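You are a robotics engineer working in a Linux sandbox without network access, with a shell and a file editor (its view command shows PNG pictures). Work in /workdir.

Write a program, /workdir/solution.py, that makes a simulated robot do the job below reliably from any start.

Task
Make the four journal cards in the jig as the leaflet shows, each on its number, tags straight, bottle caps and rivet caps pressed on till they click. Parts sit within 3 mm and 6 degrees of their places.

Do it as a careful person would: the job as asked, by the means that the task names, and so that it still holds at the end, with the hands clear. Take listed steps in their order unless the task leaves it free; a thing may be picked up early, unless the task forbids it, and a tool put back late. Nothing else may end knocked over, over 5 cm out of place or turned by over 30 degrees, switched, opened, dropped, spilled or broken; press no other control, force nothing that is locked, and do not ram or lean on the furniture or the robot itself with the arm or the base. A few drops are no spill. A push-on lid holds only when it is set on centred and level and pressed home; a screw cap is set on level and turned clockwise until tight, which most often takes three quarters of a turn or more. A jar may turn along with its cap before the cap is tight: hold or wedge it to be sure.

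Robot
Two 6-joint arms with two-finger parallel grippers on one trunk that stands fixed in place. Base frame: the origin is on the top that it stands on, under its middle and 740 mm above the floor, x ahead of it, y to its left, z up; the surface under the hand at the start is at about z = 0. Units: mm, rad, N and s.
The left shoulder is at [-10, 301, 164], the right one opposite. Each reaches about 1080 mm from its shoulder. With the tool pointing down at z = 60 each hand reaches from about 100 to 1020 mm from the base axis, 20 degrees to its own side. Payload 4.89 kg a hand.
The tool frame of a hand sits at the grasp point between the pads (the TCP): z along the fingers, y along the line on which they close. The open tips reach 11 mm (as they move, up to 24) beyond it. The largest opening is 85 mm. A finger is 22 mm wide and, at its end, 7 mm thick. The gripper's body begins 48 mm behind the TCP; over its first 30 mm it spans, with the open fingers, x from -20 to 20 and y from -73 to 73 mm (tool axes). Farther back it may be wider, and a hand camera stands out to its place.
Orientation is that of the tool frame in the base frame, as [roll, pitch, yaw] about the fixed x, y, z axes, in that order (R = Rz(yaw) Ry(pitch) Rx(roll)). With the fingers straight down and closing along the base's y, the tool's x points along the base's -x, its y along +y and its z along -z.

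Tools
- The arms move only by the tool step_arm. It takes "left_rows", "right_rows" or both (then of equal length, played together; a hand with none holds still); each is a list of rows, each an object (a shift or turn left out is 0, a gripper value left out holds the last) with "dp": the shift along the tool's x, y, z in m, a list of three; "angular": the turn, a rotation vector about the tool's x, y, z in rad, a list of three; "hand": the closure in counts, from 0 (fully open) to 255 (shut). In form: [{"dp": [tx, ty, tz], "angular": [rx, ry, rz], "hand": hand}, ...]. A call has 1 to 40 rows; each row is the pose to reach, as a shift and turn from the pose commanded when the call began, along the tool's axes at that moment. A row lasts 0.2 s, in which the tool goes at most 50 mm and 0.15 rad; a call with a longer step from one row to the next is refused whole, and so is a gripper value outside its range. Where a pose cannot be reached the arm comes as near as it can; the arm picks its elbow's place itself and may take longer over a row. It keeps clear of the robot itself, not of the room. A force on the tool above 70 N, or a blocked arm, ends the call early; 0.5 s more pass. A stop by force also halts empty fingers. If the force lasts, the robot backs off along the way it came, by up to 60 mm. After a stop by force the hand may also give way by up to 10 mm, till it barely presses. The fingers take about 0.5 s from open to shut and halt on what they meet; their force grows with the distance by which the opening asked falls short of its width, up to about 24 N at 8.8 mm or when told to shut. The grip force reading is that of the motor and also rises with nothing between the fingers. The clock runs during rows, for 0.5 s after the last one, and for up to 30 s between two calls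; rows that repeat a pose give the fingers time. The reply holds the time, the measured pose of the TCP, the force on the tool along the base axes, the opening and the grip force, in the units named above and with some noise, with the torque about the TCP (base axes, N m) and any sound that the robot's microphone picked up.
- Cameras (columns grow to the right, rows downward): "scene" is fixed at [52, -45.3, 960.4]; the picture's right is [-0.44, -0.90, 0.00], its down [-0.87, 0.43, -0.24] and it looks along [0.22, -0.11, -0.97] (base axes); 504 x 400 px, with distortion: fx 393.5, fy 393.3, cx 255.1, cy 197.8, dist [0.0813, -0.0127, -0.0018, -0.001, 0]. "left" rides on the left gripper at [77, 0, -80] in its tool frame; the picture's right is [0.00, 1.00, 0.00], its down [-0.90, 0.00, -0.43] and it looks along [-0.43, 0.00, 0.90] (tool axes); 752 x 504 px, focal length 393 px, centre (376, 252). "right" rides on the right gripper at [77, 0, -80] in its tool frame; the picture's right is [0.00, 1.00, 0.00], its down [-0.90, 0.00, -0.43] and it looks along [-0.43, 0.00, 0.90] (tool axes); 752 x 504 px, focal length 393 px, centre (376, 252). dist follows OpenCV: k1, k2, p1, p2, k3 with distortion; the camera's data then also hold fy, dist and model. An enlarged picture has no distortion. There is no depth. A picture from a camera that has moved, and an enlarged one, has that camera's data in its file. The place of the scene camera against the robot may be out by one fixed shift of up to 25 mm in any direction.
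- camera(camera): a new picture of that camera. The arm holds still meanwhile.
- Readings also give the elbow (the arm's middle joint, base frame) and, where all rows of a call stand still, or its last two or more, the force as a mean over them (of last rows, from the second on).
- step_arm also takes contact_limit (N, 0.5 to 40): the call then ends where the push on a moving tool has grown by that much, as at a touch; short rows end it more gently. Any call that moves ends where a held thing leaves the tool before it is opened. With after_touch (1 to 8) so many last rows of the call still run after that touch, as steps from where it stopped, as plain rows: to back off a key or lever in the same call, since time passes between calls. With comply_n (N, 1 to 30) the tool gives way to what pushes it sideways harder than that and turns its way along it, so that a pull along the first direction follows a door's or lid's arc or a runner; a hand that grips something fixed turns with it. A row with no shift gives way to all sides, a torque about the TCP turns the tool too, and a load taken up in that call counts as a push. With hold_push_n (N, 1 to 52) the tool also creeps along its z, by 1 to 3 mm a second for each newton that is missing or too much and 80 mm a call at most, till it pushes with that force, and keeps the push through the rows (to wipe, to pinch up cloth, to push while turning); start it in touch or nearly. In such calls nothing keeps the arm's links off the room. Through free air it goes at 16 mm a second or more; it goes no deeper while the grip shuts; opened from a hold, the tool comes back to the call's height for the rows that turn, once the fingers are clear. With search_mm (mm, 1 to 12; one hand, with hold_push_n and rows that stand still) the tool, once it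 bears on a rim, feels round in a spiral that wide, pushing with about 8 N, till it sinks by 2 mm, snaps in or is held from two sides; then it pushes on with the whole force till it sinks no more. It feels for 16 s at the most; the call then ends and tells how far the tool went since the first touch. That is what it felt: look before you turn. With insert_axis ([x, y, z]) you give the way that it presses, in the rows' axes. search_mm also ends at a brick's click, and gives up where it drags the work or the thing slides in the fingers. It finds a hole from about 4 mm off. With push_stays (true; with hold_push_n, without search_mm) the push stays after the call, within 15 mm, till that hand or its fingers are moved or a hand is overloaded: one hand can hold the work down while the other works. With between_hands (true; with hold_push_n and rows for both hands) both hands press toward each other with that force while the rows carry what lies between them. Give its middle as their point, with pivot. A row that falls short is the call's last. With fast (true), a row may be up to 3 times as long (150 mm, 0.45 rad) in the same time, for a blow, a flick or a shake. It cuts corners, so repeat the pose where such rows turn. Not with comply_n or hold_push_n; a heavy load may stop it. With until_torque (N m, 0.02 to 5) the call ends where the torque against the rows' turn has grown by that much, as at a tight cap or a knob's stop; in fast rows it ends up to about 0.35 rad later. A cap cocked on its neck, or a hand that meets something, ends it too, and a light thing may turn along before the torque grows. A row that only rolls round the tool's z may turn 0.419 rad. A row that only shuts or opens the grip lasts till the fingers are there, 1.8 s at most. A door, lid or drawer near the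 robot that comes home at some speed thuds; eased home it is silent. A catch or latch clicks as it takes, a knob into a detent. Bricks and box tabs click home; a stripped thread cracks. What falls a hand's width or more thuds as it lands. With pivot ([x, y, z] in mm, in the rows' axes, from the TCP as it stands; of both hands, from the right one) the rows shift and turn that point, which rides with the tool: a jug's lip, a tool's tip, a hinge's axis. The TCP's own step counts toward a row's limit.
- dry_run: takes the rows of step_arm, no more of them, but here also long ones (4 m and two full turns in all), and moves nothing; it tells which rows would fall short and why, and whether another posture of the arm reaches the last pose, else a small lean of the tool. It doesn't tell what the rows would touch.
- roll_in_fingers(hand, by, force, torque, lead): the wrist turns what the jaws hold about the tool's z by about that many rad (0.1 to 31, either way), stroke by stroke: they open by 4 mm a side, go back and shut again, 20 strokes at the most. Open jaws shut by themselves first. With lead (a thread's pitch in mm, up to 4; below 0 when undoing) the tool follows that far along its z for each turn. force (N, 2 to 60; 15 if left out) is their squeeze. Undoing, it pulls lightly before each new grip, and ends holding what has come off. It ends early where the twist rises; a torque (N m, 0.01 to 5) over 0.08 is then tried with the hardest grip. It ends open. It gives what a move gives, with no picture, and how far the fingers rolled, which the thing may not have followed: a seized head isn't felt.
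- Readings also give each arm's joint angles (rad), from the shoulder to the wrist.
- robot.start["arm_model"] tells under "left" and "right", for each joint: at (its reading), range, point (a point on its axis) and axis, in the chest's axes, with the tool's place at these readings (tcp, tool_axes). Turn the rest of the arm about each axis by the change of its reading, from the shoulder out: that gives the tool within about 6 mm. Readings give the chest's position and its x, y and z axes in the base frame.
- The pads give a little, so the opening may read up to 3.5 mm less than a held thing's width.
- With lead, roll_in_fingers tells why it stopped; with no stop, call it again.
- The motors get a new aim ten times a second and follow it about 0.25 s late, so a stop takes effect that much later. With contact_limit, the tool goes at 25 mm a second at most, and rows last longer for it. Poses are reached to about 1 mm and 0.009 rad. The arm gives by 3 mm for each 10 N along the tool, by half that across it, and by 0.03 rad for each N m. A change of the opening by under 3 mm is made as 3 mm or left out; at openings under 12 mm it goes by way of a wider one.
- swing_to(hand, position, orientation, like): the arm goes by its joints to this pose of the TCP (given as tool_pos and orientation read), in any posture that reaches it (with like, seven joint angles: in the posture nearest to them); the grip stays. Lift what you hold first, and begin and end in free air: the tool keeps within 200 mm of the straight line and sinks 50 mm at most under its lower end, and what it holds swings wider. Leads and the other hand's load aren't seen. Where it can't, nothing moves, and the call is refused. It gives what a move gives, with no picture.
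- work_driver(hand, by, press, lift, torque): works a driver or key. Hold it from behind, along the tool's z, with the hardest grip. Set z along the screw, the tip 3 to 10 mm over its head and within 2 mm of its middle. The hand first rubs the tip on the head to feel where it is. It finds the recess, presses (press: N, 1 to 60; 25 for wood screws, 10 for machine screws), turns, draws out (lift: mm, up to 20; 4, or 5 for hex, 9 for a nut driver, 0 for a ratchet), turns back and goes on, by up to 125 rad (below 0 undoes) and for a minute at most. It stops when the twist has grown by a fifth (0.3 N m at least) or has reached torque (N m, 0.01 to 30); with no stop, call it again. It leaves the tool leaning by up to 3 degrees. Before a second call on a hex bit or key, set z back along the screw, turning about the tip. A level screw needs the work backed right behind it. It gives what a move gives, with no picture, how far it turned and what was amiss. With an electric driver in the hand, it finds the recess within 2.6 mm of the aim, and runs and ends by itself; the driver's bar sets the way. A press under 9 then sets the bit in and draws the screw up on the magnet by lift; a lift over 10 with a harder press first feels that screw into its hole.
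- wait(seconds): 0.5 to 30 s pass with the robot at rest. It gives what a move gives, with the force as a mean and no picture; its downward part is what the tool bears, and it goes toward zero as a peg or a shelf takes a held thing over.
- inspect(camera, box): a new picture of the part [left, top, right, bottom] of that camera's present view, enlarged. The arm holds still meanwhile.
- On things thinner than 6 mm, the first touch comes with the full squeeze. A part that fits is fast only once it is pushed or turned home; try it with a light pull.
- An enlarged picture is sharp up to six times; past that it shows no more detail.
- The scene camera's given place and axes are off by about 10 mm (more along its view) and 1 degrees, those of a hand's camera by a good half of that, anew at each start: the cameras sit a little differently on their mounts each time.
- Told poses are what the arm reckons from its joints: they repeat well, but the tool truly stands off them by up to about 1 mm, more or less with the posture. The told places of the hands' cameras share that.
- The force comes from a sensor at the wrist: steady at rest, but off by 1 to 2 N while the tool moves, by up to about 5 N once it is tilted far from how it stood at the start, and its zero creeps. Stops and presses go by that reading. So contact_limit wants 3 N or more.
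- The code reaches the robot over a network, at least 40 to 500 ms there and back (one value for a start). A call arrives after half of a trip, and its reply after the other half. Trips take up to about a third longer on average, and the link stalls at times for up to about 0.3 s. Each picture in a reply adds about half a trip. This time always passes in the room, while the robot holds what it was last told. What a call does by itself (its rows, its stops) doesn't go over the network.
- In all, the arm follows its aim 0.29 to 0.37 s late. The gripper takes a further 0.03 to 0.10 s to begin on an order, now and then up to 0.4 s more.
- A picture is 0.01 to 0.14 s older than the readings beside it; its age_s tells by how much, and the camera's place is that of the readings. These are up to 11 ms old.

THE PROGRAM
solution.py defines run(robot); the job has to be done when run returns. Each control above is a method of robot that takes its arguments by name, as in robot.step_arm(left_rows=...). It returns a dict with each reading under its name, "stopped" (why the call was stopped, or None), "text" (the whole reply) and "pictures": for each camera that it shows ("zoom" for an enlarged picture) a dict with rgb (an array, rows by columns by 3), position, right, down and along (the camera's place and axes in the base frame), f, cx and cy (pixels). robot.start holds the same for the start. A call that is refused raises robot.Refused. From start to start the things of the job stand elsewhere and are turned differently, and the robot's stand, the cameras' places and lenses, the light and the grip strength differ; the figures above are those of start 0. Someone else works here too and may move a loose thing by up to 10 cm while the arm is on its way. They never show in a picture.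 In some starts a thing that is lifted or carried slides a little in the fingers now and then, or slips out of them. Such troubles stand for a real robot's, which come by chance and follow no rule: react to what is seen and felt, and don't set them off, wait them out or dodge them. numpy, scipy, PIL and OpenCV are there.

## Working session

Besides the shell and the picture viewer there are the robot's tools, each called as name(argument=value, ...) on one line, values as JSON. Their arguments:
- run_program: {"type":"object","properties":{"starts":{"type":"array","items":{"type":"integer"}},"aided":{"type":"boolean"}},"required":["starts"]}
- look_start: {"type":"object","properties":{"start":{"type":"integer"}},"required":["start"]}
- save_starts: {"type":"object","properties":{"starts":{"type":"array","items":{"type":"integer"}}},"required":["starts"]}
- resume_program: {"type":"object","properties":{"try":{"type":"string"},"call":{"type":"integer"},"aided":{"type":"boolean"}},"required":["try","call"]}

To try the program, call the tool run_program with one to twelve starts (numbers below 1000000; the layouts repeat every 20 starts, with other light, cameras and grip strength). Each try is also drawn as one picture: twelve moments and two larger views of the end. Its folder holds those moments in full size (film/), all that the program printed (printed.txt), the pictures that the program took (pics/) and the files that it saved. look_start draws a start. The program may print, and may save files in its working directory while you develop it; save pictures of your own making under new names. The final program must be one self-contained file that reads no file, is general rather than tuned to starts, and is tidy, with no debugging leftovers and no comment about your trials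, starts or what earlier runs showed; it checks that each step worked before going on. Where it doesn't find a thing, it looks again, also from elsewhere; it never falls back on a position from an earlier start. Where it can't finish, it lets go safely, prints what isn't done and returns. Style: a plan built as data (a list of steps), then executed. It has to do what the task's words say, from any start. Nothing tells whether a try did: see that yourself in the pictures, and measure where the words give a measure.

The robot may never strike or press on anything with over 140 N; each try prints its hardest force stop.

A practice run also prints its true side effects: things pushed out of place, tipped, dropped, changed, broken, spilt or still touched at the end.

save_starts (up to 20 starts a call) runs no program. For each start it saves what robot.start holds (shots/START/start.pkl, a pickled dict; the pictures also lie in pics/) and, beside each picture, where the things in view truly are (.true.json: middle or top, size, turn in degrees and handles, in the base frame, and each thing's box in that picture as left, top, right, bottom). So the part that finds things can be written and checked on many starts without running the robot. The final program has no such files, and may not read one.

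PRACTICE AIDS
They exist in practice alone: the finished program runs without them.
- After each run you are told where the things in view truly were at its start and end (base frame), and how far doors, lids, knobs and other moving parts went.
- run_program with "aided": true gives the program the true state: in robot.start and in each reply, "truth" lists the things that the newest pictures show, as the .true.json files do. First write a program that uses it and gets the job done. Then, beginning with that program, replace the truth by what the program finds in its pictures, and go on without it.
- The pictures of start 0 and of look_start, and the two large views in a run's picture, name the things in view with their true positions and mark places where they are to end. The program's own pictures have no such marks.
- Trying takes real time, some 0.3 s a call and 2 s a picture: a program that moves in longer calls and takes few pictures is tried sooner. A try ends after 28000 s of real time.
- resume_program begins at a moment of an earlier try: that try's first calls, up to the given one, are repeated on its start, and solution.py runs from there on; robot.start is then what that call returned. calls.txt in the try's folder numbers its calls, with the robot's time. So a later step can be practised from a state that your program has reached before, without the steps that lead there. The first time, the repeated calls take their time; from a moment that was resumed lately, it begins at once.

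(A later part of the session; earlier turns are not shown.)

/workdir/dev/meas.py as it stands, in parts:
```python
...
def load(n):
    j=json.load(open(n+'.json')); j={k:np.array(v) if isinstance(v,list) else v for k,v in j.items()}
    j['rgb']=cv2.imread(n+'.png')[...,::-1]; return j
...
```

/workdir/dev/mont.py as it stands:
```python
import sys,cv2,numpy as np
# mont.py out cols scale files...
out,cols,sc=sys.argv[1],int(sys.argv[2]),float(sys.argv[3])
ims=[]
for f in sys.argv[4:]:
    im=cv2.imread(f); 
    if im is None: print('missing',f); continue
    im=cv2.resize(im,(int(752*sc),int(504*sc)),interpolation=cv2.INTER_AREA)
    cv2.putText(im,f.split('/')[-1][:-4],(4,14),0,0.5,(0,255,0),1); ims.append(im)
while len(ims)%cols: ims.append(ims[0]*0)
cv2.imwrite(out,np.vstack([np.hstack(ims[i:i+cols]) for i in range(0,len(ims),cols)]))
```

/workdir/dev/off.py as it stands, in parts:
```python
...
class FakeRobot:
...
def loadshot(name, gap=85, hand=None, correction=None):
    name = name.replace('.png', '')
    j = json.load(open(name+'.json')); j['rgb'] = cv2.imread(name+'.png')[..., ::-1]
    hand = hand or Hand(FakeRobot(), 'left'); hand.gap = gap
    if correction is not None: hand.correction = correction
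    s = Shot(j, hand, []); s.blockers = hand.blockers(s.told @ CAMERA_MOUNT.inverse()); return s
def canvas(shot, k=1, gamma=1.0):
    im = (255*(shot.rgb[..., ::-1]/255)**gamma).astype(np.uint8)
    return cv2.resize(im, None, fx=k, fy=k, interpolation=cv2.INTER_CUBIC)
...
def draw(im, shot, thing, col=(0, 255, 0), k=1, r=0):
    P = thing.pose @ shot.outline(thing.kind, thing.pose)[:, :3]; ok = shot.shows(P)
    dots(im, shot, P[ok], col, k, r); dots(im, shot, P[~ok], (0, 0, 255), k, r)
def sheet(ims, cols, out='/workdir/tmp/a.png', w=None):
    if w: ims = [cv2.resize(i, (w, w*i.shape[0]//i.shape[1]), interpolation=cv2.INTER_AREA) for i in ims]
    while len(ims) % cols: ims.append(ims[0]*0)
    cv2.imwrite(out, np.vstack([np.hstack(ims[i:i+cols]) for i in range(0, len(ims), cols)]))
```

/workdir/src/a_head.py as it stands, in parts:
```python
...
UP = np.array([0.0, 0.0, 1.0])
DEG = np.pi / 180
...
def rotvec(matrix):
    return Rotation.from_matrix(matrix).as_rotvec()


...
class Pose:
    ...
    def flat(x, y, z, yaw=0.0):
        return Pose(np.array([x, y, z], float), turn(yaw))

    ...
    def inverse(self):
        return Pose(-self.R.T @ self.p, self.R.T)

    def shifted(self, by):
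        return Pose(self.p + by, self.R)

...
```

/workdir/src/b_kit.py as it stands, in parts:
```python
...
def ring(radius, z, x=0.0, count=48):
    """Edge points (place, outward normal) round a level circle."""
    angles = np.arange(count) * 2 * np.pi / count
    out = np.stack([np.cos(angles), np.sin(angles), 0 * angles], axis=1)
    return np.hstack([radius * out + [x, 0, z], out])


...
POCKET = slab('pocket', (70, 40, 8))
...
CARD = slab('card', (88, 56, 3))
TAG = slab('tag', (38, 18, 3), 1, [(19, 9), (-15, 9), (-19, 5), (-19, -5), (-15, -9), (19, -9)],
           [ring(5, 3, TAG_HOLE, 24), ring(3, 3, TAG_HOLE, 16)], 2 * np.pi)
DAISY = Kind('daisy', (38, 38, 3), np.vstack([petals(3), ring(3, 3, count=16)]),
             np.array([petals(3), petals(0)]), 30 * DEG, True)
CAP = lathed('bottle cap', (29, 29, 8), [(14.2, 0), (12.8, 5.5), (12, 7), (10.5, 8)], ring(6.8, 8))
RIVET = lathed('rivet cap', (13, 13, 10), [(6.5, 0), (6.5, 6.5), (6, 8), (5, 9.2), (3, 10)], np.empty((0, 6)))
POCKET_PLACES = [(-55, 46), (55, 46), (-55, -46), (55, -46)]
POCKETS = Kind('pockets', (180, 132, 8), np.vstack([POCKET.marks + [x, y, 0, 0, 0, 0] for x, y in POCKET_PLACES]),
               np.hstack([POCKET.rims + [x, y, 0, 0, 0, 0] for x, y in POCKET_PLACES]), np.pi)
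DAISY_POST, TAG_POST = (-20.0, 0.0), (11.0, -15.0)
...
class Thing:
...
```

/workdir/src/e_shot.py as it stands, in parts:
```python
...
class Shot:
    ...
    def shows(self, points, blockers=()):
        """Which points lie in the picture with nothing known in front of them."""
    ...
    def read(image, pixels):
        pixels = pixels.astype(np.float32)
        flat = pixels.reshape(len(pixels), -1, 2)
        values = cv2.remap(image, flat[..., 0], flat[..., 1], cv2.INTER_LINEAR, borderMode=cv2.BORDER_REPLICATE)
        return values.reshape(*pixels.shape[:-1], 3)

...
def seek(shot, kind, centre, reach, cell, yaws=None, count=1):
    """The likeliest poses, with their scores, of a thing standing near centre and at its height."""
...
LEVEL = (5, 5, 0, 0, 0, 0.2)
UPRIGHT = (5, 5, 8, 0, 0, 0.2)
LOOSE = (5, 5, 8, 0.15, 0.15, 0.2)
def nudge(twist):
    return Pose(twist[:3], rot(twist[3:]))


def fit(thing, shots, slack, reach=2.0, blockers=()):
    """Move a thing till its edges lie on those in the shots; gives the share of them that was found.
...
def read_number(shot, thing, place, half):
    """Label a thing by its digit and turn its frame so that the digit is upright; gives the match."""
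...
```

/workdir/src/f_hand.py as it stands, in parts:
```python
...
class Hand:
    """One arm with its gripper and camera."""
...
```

View /workdir/tmp/a.png

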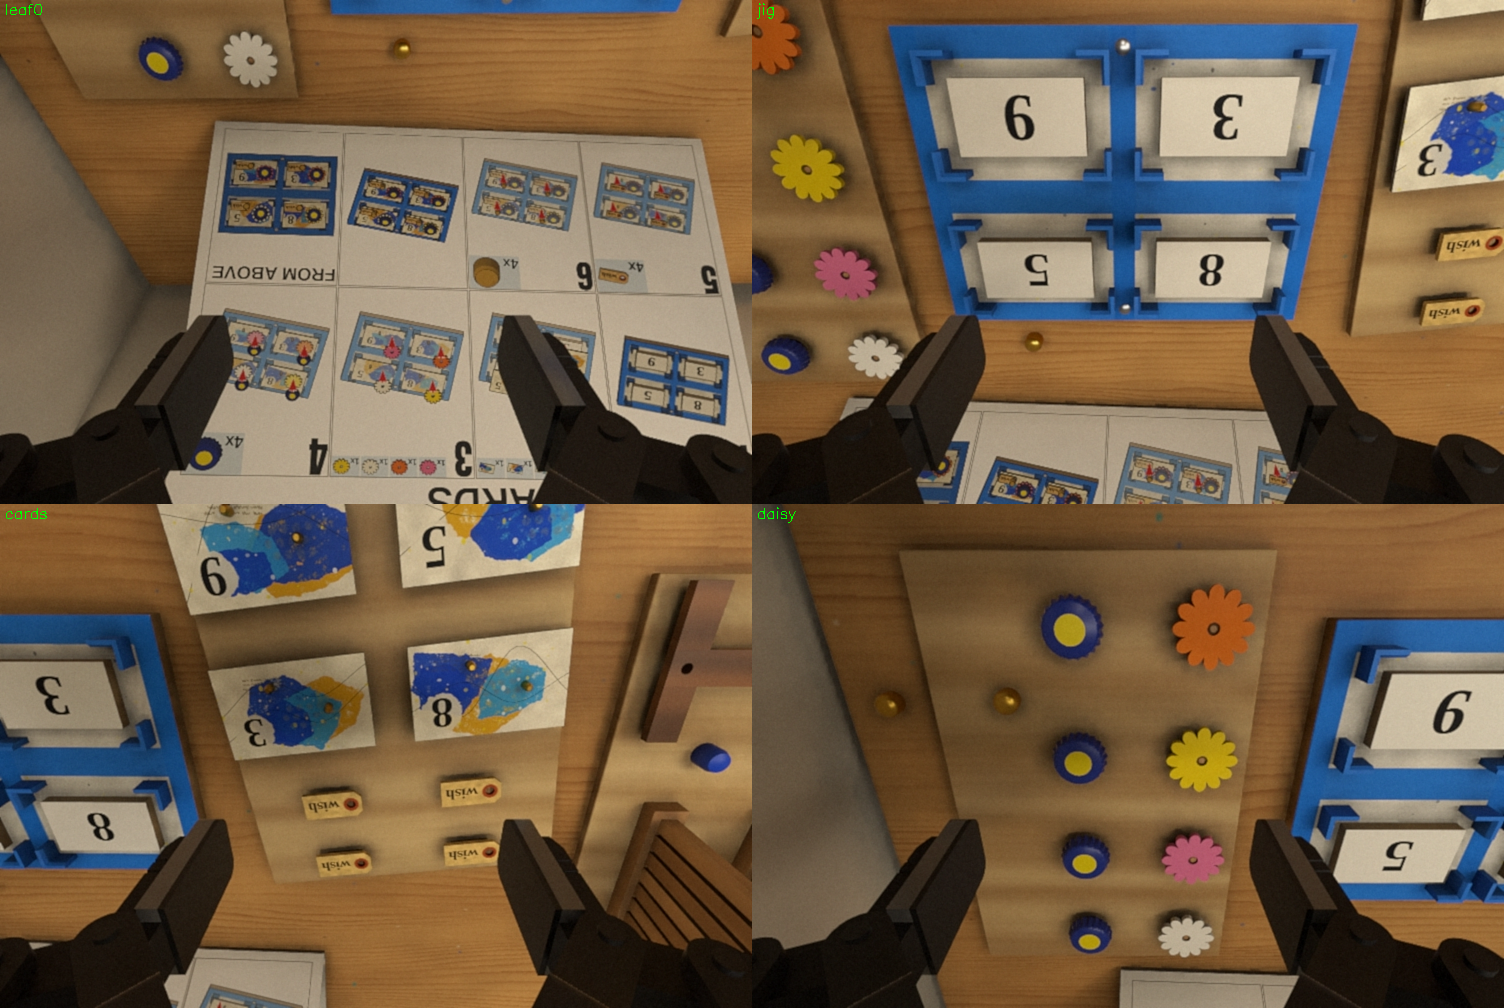

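```bash
cd /workdir; python dev/mont.py tmp/a.png 4 0.5 runs/007_start0/cal?.png; cat dev/cal1.py; python - <<'E'
import numpy as np
print(np.load('/workdir/tmp/cal007.npy'))
E
cat runs/007_start0/solution.py | tail -30
```

```text
import sys; sys.path.insert(0,'dev')
from meas import *
from scipy.spatial.transform import Rotation as Rot
from scipy import optimize, ndimage
d='runs/007_start0/'
names=['cal%d'%i for i in range(8)]+['sideA','sideB','full','z6']
pics=[load(d+n) for n in names]
guess={'3':(290,-106),'9':(290,-216),'8':(382,-105),'5':(382,-216)}
def proj(p,P,x=np.zeros(7)):
    C=np.array([p['right'],p['down'],p['along']]).T; U,_,V=np.linalg.svd(C); C=U@V
    c=p['position']+C@x[:3]; C=C@Rot.from_rotvec(x[3:6]).as_matrix()
    q=C.T@(P-c); return np.array([p['cx'],p['cy']])+p['f']*(1+x[6])*q[:2]/q[2]
obs=[]
for n,p in zip(names,pics):
    for k,g in guess.items():
        res=0.1
        im=plane(p,[*g,20],[0,-1,0],[1,0,0],50,50,res).astype(float).sum(-1)
        bg=np.percentile(im,70); m=(im<0.45*bg)&(im>0)
        lab,nl=ndimage.label(m)
        best=None
        for i in range(1,nl+1):
            mm=lab==i; a=mm.sum()*res*res
            if 60<a<240:
                c=np.array(ndimage.center_of_mass(mm)); 
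                if np.hypot(*(c-250))<100: best=mm
        if best is None: continue
        big=ndimage.binary_dilation(best,iterations=10)
        if (im[big]==0).any(): continue
        ring=big&~ndimage.binary_dilation(best,iterations=7)
        yy,xx=np.mgrid[:500,:500]
        co=np.linalg.lstsq(np.c_[xx[ring],yy[ring],np.ones(ring.sum())],im[ring],rcond=None)[0]
        w=np.clip((0.8-im/(co[0]*xx+co[1]*yy+co[2]))/0.5,0,1)*big
        c=np.array(ndimage.center_of_mass(w))+.5
        P=np.array([g[0]+25-c[0]*res,g[1]+25-c[1]*res,20])
        obs.append((n,p,k,proj(p,P))); print(n,k,P.round(2),round(w.sum()*res*res,1))
keys=list(guess)
def fit(use,freez,freef):
    def res(x):
        cam=x[:7].copy()
        r=[]
        for n,p,k,uv in obs:
            if n not in use: continue
            P=np.r_[x[8+2*keys.index(k):10+2*keys.index(k)],x[7]]
            r+=list((proj(p,P,cam)-uv)*np.linalg.norm(P-p['position'])/p['f'])
        return np.r_[r,(x[7]-20)*(0.001 if freez else 100),x[6]*(0.01 if freef else 1e5)]
    x0=np.r_[np.zeros(7),20,np.ravel(list(guess.values()))]
    s=optimize.least_squares(res,x0,x_scale='jac'); x=s.x
    print('rms',np.sqrt(np.mean(s.fun**2)).round(3),'cam',x[:3].round(2),np.degrees(x[3:6]).round(3),'f',x[6].round(4),'z',x[7].round(2),x[8:].round(2))
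    return s
for use in (names[:8],names[:10],names[:3],names[3:6],names):
    for fz,ff in ((0,0),(1,0),(0,1)): s=fit(use,fz,ff)
    print()
s=fit(names[:10],0,0); np.save('tmp/cal007.npy',s.x)
print(s.fun.round(2))
def fix(p,x):
    p=dict(p); C=np.array([p['right'],p['down'],p['along']]).T
    p['position']=p['position']+C@x[:3]; C=C@Rot.from_rotvec(x[3:6]).as_matrix()
    p['right'],p['down'],p['along']=C.T; return p
x=s.x
o=[]
for n,z in (('cal5',20),('cal1',12)):
    p=fix(pics[names.index(n)],x)
    o.append(grid(plane(p,[335,-160,z],[0,-1,0],[1,0,0],260,210,0.27),260,210,0.27,10,2))
cv2.imwrite('tmp/a.png',np.hstack(o)[...,::-1])
o=[]
p=fix(pics[names.index('cal7')],x)
o.append(grid(plane(p,[290,-105,20],[0,-1,0],[1,0,0],110,76,0.115),110,76,0.115,5,2))
o.append(grid(plane(p,[290,-105,26],[0,-1,0],[1,0,0],110,76,0.115),110,76,0.115,5,2))
p=fix(pics[names.index('sideB')],x)
o.append(grid(plane(p,[290,-105,26],[0,-1,0],[1,0,0],110,76,0.115),110,76,0.115,5,2))
p=fix(pics[names.index('sideA')],x)
o.append(grid(plane(p,[290,-105,26],[0,-1,0],[1,0,0],110,76,0.115),110,76,0.115,5,2))
im=np.vstack([np.hstack(o[:2]),np.hstack(o[2:])]); im=(255*(im/255.)**0.6).astype('uint8')
cv2.imwrite('tmp/b.png',im[...,::-1])
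[-7.33433667e-01 -2.01949094e+00 -9.02930828e+00  2.15107122e-03
  5.02444173e-03  5.03494542e-03 -7.65142711e-10  2.00000061e+01
  2.89366637e+02 -1.06847081e+02  2.90430525e+02 -2.16046227e+02
  3.81576937e+02 -1.05285866e+02  3.81925893e+02 -2.15958100e+02]
    return r
def aim(P, dist, elev, az=0., off=0.):
    """tool pose so that the camera is dist from P at elevation elev (deg), P off deg below the picture's centre"""
    e = np.radians(elev)
    R = Rz(np.radians(az)) @ Ry(-(np.pi/2 - e - np.radians(25.55+off))) @ DOWN
    c = np.array(P, float) + dist*Rz(np.radians(az)) @ np.array([-np.cos(e), 0, np.sin(e)])
    return c - R @ CAM_T, R
def run(robot):
    import sys
    L, R = Arm(robot, 'left'), Arm(robot, 'right')
    R.go([200, -286, 560])
    L.go([400, -27, 300])
    def touch(xy, h, Rm=None):
        L.go([L.p[0], L.p[1], 90], hand=h); L.go([*xy, 90], Rm); L.go([*xy, 56], hold=2)
        r = L.go([*xy, 20], step=1.0, hold=0, contact_limit=3)
        print(xy, h, r['left_tool_pos'])
    touch((385, -210), 255, DOWN); touch((337, -110), 255); touch((297, 20), 255); touch((400, 100), 255); touch((284, -370), 255, Rz(-np.pi/2) @ DOWN)
    L.go([L.p[0], L.p[1], 90], hand=0)
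    L.go([340,-160,190], Rz(-0.9) @ DOWN)
    k = 0
    for yaw, xy, z in [(-0.9, (340, -160), 190), (0.3, (340, -160), 190), (1.5, (340, -160), 190), (-0.9, (340, -160), 300), (-2.1, (340, -160), 190), (-3.3, (340, -160), 190),  (-0.9, (300, -100), 90), (0, (300, -100), 90)]:
        Rm = Rz(yaw) @ DOWN
        L.go([L.p[0], L.p[1], z]); 
        L.go(np.array([*xy, z]) + Rz(yaw) @ [(77 - (z+60)*0.35), 0, 0], Rm, hold=3)
        r = zoom(L, [*xy, 18], 250 if z > 100 else 110, f'cal{k}'); k += 1
        print(L.p, L.meas()[0], L.last['left_orientation'])
    save('full', robot.camera(camera='left')['pictures']['left'])
    zoom(L, [300, -100, 18], 20, 'z6')
    for P, d, e, az, name in [([300, -100, 18], 200, 35, -90, 'sideA'), ([300, -100, 18], 200, 35, 0, 'sideB')]:
        p, Rm = aim(P, d, e, az, 15); L.go([p[0], p[1], 120], Rm); L.go(p, hold=3); zoom(L, P, 110, name); L.go([p[0], p[1], 120])
```

View /workdir/tmp/a.png

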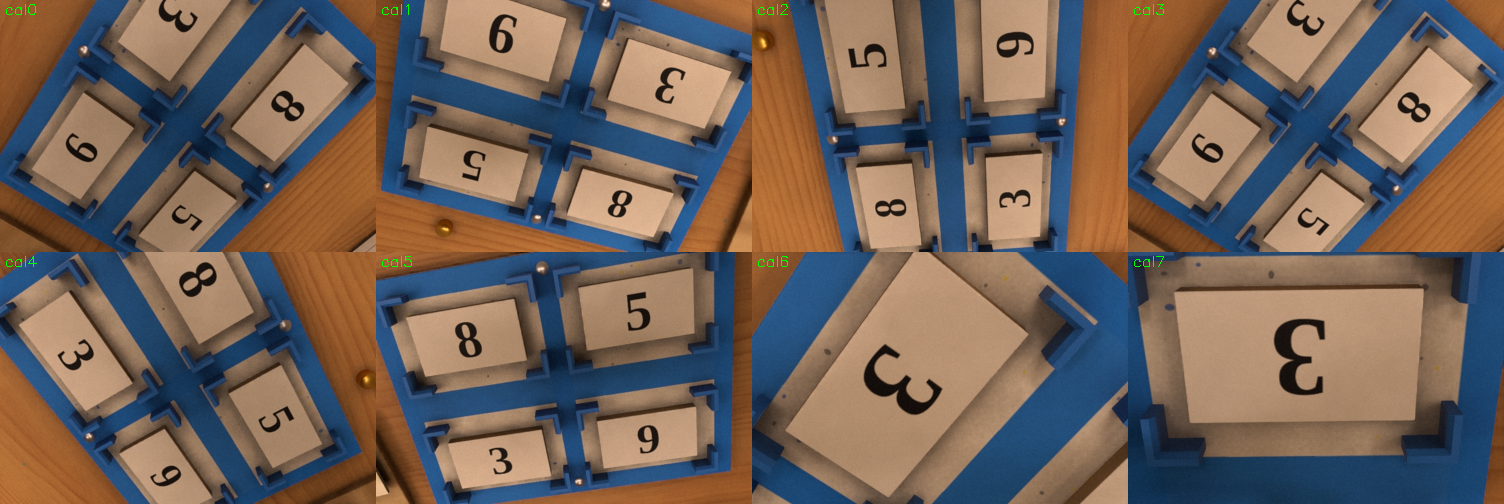

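```bash
cd /workdir; cat >> src/e_shot.py <<'E'


def align_camera(hand, shots, jig):
    """Find how a camera sits on its mount, and where the pockets are, from shots taken all round them.

    Gives the root mean square of what is left over.
    """
    sightings = []
    for shot in shots:
        yaws = jig.pose.yaw + np.arange(-5, 6) * DEG
        seen = Thing(POCKETS, seek(shot, POCKETS, jig.pose.p, 24, 1.5, yaws)[0][0])
        if fit(seen, [shot], LOOSE, 4) > 0.4:
            points = POCKETS.marks[::4, :3]
            points = points[shot.shows(seen.pose @ points)]
            sightings.append((shot.told, points, shot.pose.inverse() @ (seen.pose @ points)))
    if len(sightings) < 4:
        return np.inf

    def unpack(x):
        return nudge(x[:6]), jig.pose @ Pose.flat(x[6], x[7], 0, x[8])

    def misses(x):
        correction, pose = unpack(x)
        result = [x[:6] / [10, 10, 10, 0.02, 0.02, 0.02] * 0.2]
        for told, points, local in sightings:
            model = (told @ correction).inverse() @ (pose @ points)
            result.append((model[:, :2] * local[:, 2:] / model[:, 2:] - local[:, :2]).ravel())
        return np.concatenate(result)

    solution = optimize.least_squares(misses, np.zeros(9), x_scale='jac', loss='soft_l1', f_scale=0.5)
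    hand.correction, jig.pose = unpack(solution.x)
    return np.sqrt(np.mean(solution.fun ** 2))
E
cat > dev/t_cal.py <<'E'
exec(open('/workdir/dev/off.py').read())
hand = Hand(FakeRobot(), 'left')
shots = [loadshot(f'runs/007_start0/cal{i}', hand=hand) for i in range(8)]
jig = Thing(POCKETS, Pose.flat(328, -150, 12, -np.pi/2+0.03))
for k in range(2):
    t=time.time()
    print(align_camera(hand, shots, jig), hand.correction.p, rotvec(hand.correction.R)*1000, jig.pose.p, jig.pose.yaw/DEG, time.time()-t)
ims=[]
for s in shots:
    t = Thing(POCKETS, jig.pose); sh = fit(t, [s], LEVEL, 1); print(round(sh,2), t.pose.p, round(t.pose.yaw/DEG,2))
    im = canvas(s); draw(im, s, jig, r=1); ims.append(im)
for p in POCKET_PLACES:
    t = Thing(POCKET, jig.pose @ Pose.flat(*p, 0)); m = read_number(shots[5], t, (0, 0), (7.25, 11.35)); print(t, m, t.pose.p, t.pose.yaw/DEG)
    t = Thing(POCKET, jig.pose @ Pose.flat(*p, 0)); print(fit(t, shots[:6], UPRIGHT, 1), t.pose.p, t.pose.yaw/DEG)
sheet([ims[i] for i in (1,5,6,7)], 2)
E
python dev/t_cal.py
```

```text
1.0326401480275824 [-1.07 -2.38 -7.68] [1.75 6.6  1.94] [ 336.23 -160.27   12.  ] -89.6656681132889 0.696282148361206
0.10302771642164489 [-0.61 -1.56 -8.94] [3.36 4.39 7.23] [ 336.09 -160.32   12.  ] -90.01274376719914 0.7036275863647461
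0.76 [ 336.03 -160.42   12.  ] -90.0
0.79 [ 336.06 -160.41   12.  ] -89.98
0.86 [ 336.06 -160.22   12.  ] -90.01
0.74 [ 336.08 -160.29   12.  ] -89.99
0.83 [ 336.28 -160.34   12.  ] -90.02
0.87 [ 336.1  -160.29   12.  ] -90.04
0.91 [ 335.91 -160.44   12.  ] -90.03
0.99 [ 336.2  -160.09   12.  ] -89.99
pocket 8 0.8762233091627659 [ 382.11 -105.33   12.  ] -90.01274376719914
0.7560572 [ 382.11 -105.32   11.87] -89.95334421871938
pocket 5 0.93584820458203 [ 382.08 -215.33   12.  ] -90.01274376719914
0.63924426 [ 382.07 -215.39   12.06] -89.98439511467873
pocket 3 0.9166773188025041 [ 290.11 -105.31   12.  ] -90.01274376719914
0.69391894 [ 290.08 -105.28   11.8 ] -89.99556486460841
pocket 9 0.9012359056355826 [ 290.08 -215.31   12.  ] -90.01274376719914
0.77322376 [ 290.06 -215.39   12.05] -90.02451213958449
```

View /workdir/tmp/a.png

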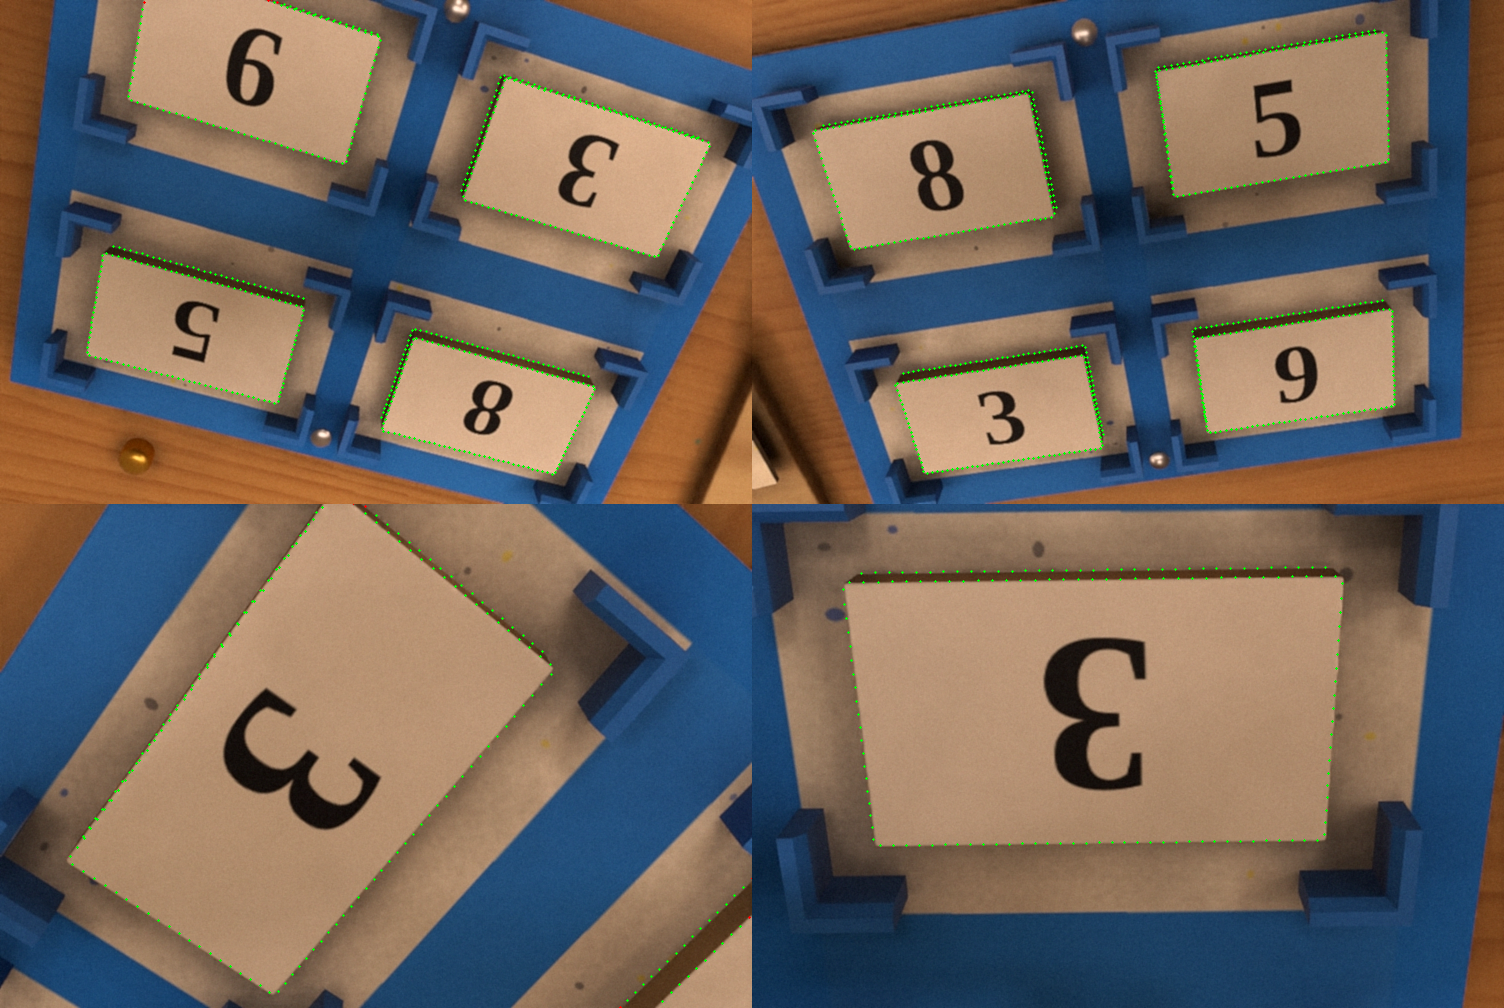

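```bash
cd /workdir; cat >> dev/off.py <<'E'
CAL0 = nudge(np.array([-0.61, -1.56, -8.94, 0.00336, 0.00439, 0.00723]))
E
cat > dev/t_parts.py <<'E'
exec(open('/workdir/dev/off.py').read())
S = [loadshot(f'runs/010_start0/side{a}', correction=CAL0) for a in (60, 120)]
card = Thing(CARD, Pose.flat(290.1, -215.3, 20, -np.pi/2)); print(fit(card, S, UPRIGHT, 2), card.pose.p, card.pose.yaw/DEG)
cap = Thing(CAP, card.pose @ Pose.flat(*DAISY_POST, 6)); riv = Thing(RIVET, card.pose @ Pose.flat(*TAG_POST, 6))
tag = Thing(TAG, card.pose @ Pose.flat(23, -15, 3))
ims = []
for s in S:
    im = canvas(s, 2, 0.6)
    for t in (card, cap, riv, tag): draw(im, s, t, k=2, r=1)
    ims.append(im)
sheet(ims, 1)
E
python dev/t_parts.py
```

```text
0.71217954 [ 290.31 -215.58   20.66] -90.03188136294428
```

View /workdir/tmp/a.png

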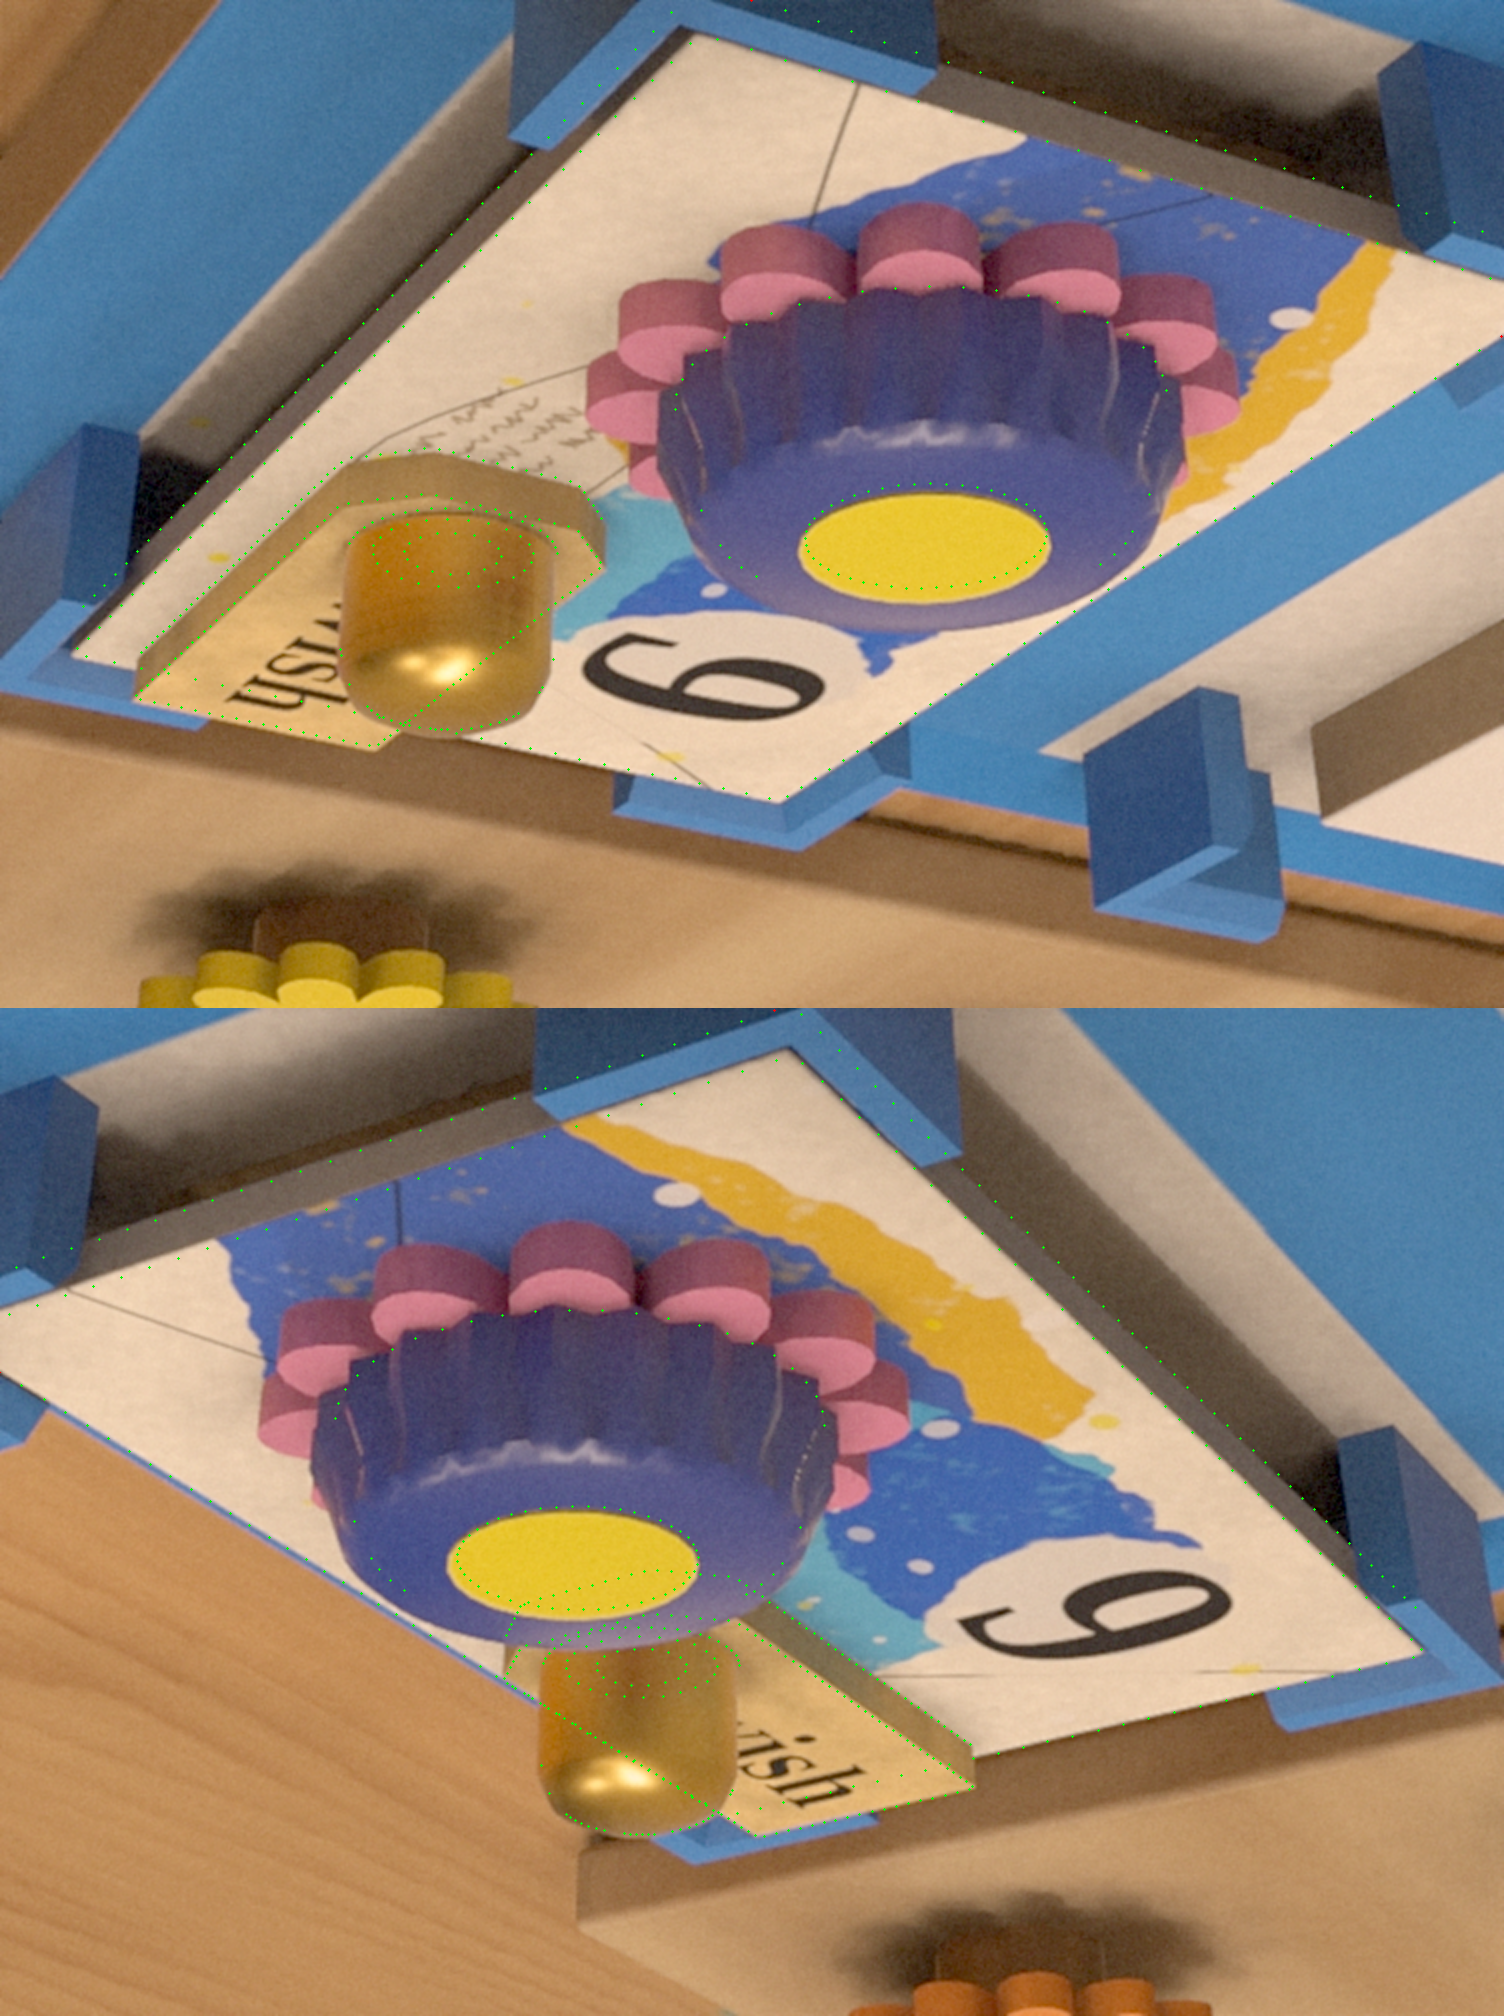

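```bash
cd /workdir; python - <<'E'
s=open('src/b_kit.py').read()
s=s.replace("[(14.2, 0), (12.8, 5.5), (12, 7), (10.5, 8)], ring(6.8, 8))","[(14.2, 0), (14.2, 2.5), (13.2, 5.8), (12.3, 7.3), (10.5, 7.9)],\n             ring(7, 8.4))")
open('src/b_kit.py','w').write(s)
E
cat > dev/t_parts.py <<'E'
exec(open('/workdir/dev/off.py').read())
ims=[]
for n, kind, p, gap, w in (('card', CARD, (211,25,17), 68, 56), ('daisy', DAISY, (384,-337,17), 48, 38), ('cap', CAP, (316,-403,15), 40, 29), ('tag', TAG, (363,54,17), 28, 18), ('rivet', RIVET, (285,-440,9), 23, 13)):
    s = loadshot(f'runs/009_start0/{n}_look', gap, correction=CAL0)
    t0=time.time(); c = seek(s, kind, np.array(p, float)+[3,-2,0], 25, 1.0 if kind is CARD else 0.7, count=3)
    t = Thing(kind, c[0][0]); sh = fit(t, [s], LEVEL, 2.5)
    print(n, [round(float(x[1]),2) for x in c], c[0][0].p, sh, t.pose.p, t.pose.yaw/DEG, time.time()-t0)
    t2 = Thing(kind, t.pose); print('   upright', fit(t2, [s], UPRIGHT, 1), t2.pose.p)
    im = canvas(s, 1, 0.7); draw(im, s, t, r=1); ims.append(im)
    if kind is CARD: print(read_number(s, t, (27, 11.7), (5.45, 8.7)), t, t.pose.yaw/DEG)
    s = loadshot(f'runs/009_start0/{n}_heldz', w, correction=CAL0)
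    t = Thing(kind, t.pose.shifted(50*UP)); sh = fit(t, [s], LEVEL, 2.5); print('   held', sh, t.pose.p, t.pose.yaw/DEG)
    t2 = Thing(kind, t.pose); print('   upright', fit(t2, [s], UPRIGHT, 1), t2.pose.p)
    t2 = Thing(kind, t.pose); print('   loose', fit(t2, [s], LOOSE, 1), t2.pose.p, t2.pose.R[:2,2]/DEG)
    im = canvas(s, 1, 0.7); draw(im, s, t, r=1); ims.append(im)
sheet(ims, 2)
E
python dev/t_parts.py
```

```text
card [0.56] [212.  25.  17.] 0.818709 [212.29  23.87  17.  ] 96.63982019564999 0.15163660049438477
   upright 0.9221836 [212.22  24.38  17.68]
0.894549097952938 card 9 -83.36017980435003
   held 0.53757036 [210.98  23.72  67.  ] -83.50677446055148
   upright 0.81183064 [211.2   23.74  68.02]
   loose 0.81186134 [211.2   23.74  68.03] [-0.08  0.14]
daisy [0.82] [ 384.9 -338.3   17. ] 0.9211696 [ 384.92 -338.55   17.  ] -0.017272782854236834 0.04126119613647461
   upright 0.91198653 [ 384.92 -338.05   18.21]
   held 0.7507947 [ 384.79 -338.77   67.  ] -0.5882726599161557
   upright 0.8436579 [ 384.78 -337.97   68.15]
   loose 0.8409593 [ 384.84 -338.06   68.02] [-1.41  0.23]
cap [0.97, 0.14] [ 316.9 -405.    15. ] 0.742155 [ 317.18 -404.66   15.  ] -6.261096257381069e-15 0.027942895889282227
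   upright 0.8182037 [ 317.14 -402.64   18.93]
   held 0.5767146 [ 317.06 -405.3    65.  ] -3.2103958274761155e-15
   upright 0.7605918 [ 316.74 -402.72   68.46]
   loose 0.90580463 [ 316.24 -403.09   68.33] [4.14 1.34]
tag [0.8, 0.36, 0.17] [363.9  52.7  17. ] 0.96320117 [363.94  52.9   17.  ] -83.30596580581765 0.15377020835876465
   upright 0.96226054 [363.84  53.53  18.48]
   held 0.73938805 [363.71  52.66  67.  ] -82.0953089652124
   upright 0.7486172 [363.72  52.8   67.2 ]
   loose 0.7493029 [363.68  52.73  67.12] [0.73 0.18]
rivet [0.85, 0.17, 0.13] [ 285.9 -440.6    9. ] 0.9135701 [ 286.02 -441.01    9.  ] 8.260042129632433e-15 0.01638007164001465
   upright 0.9137523 [ 285.64 -441.79    6.95]
   held 0.8777451 [ 285.42 -441.39   59.  ] 1.1530002103643842e-14
   upright 0.8968601 [ 285.14 -441.97   58.07]
   loose 0.8999646 [ 285.22 -441.86   58.15] [-1.01 -0.9 ]
```

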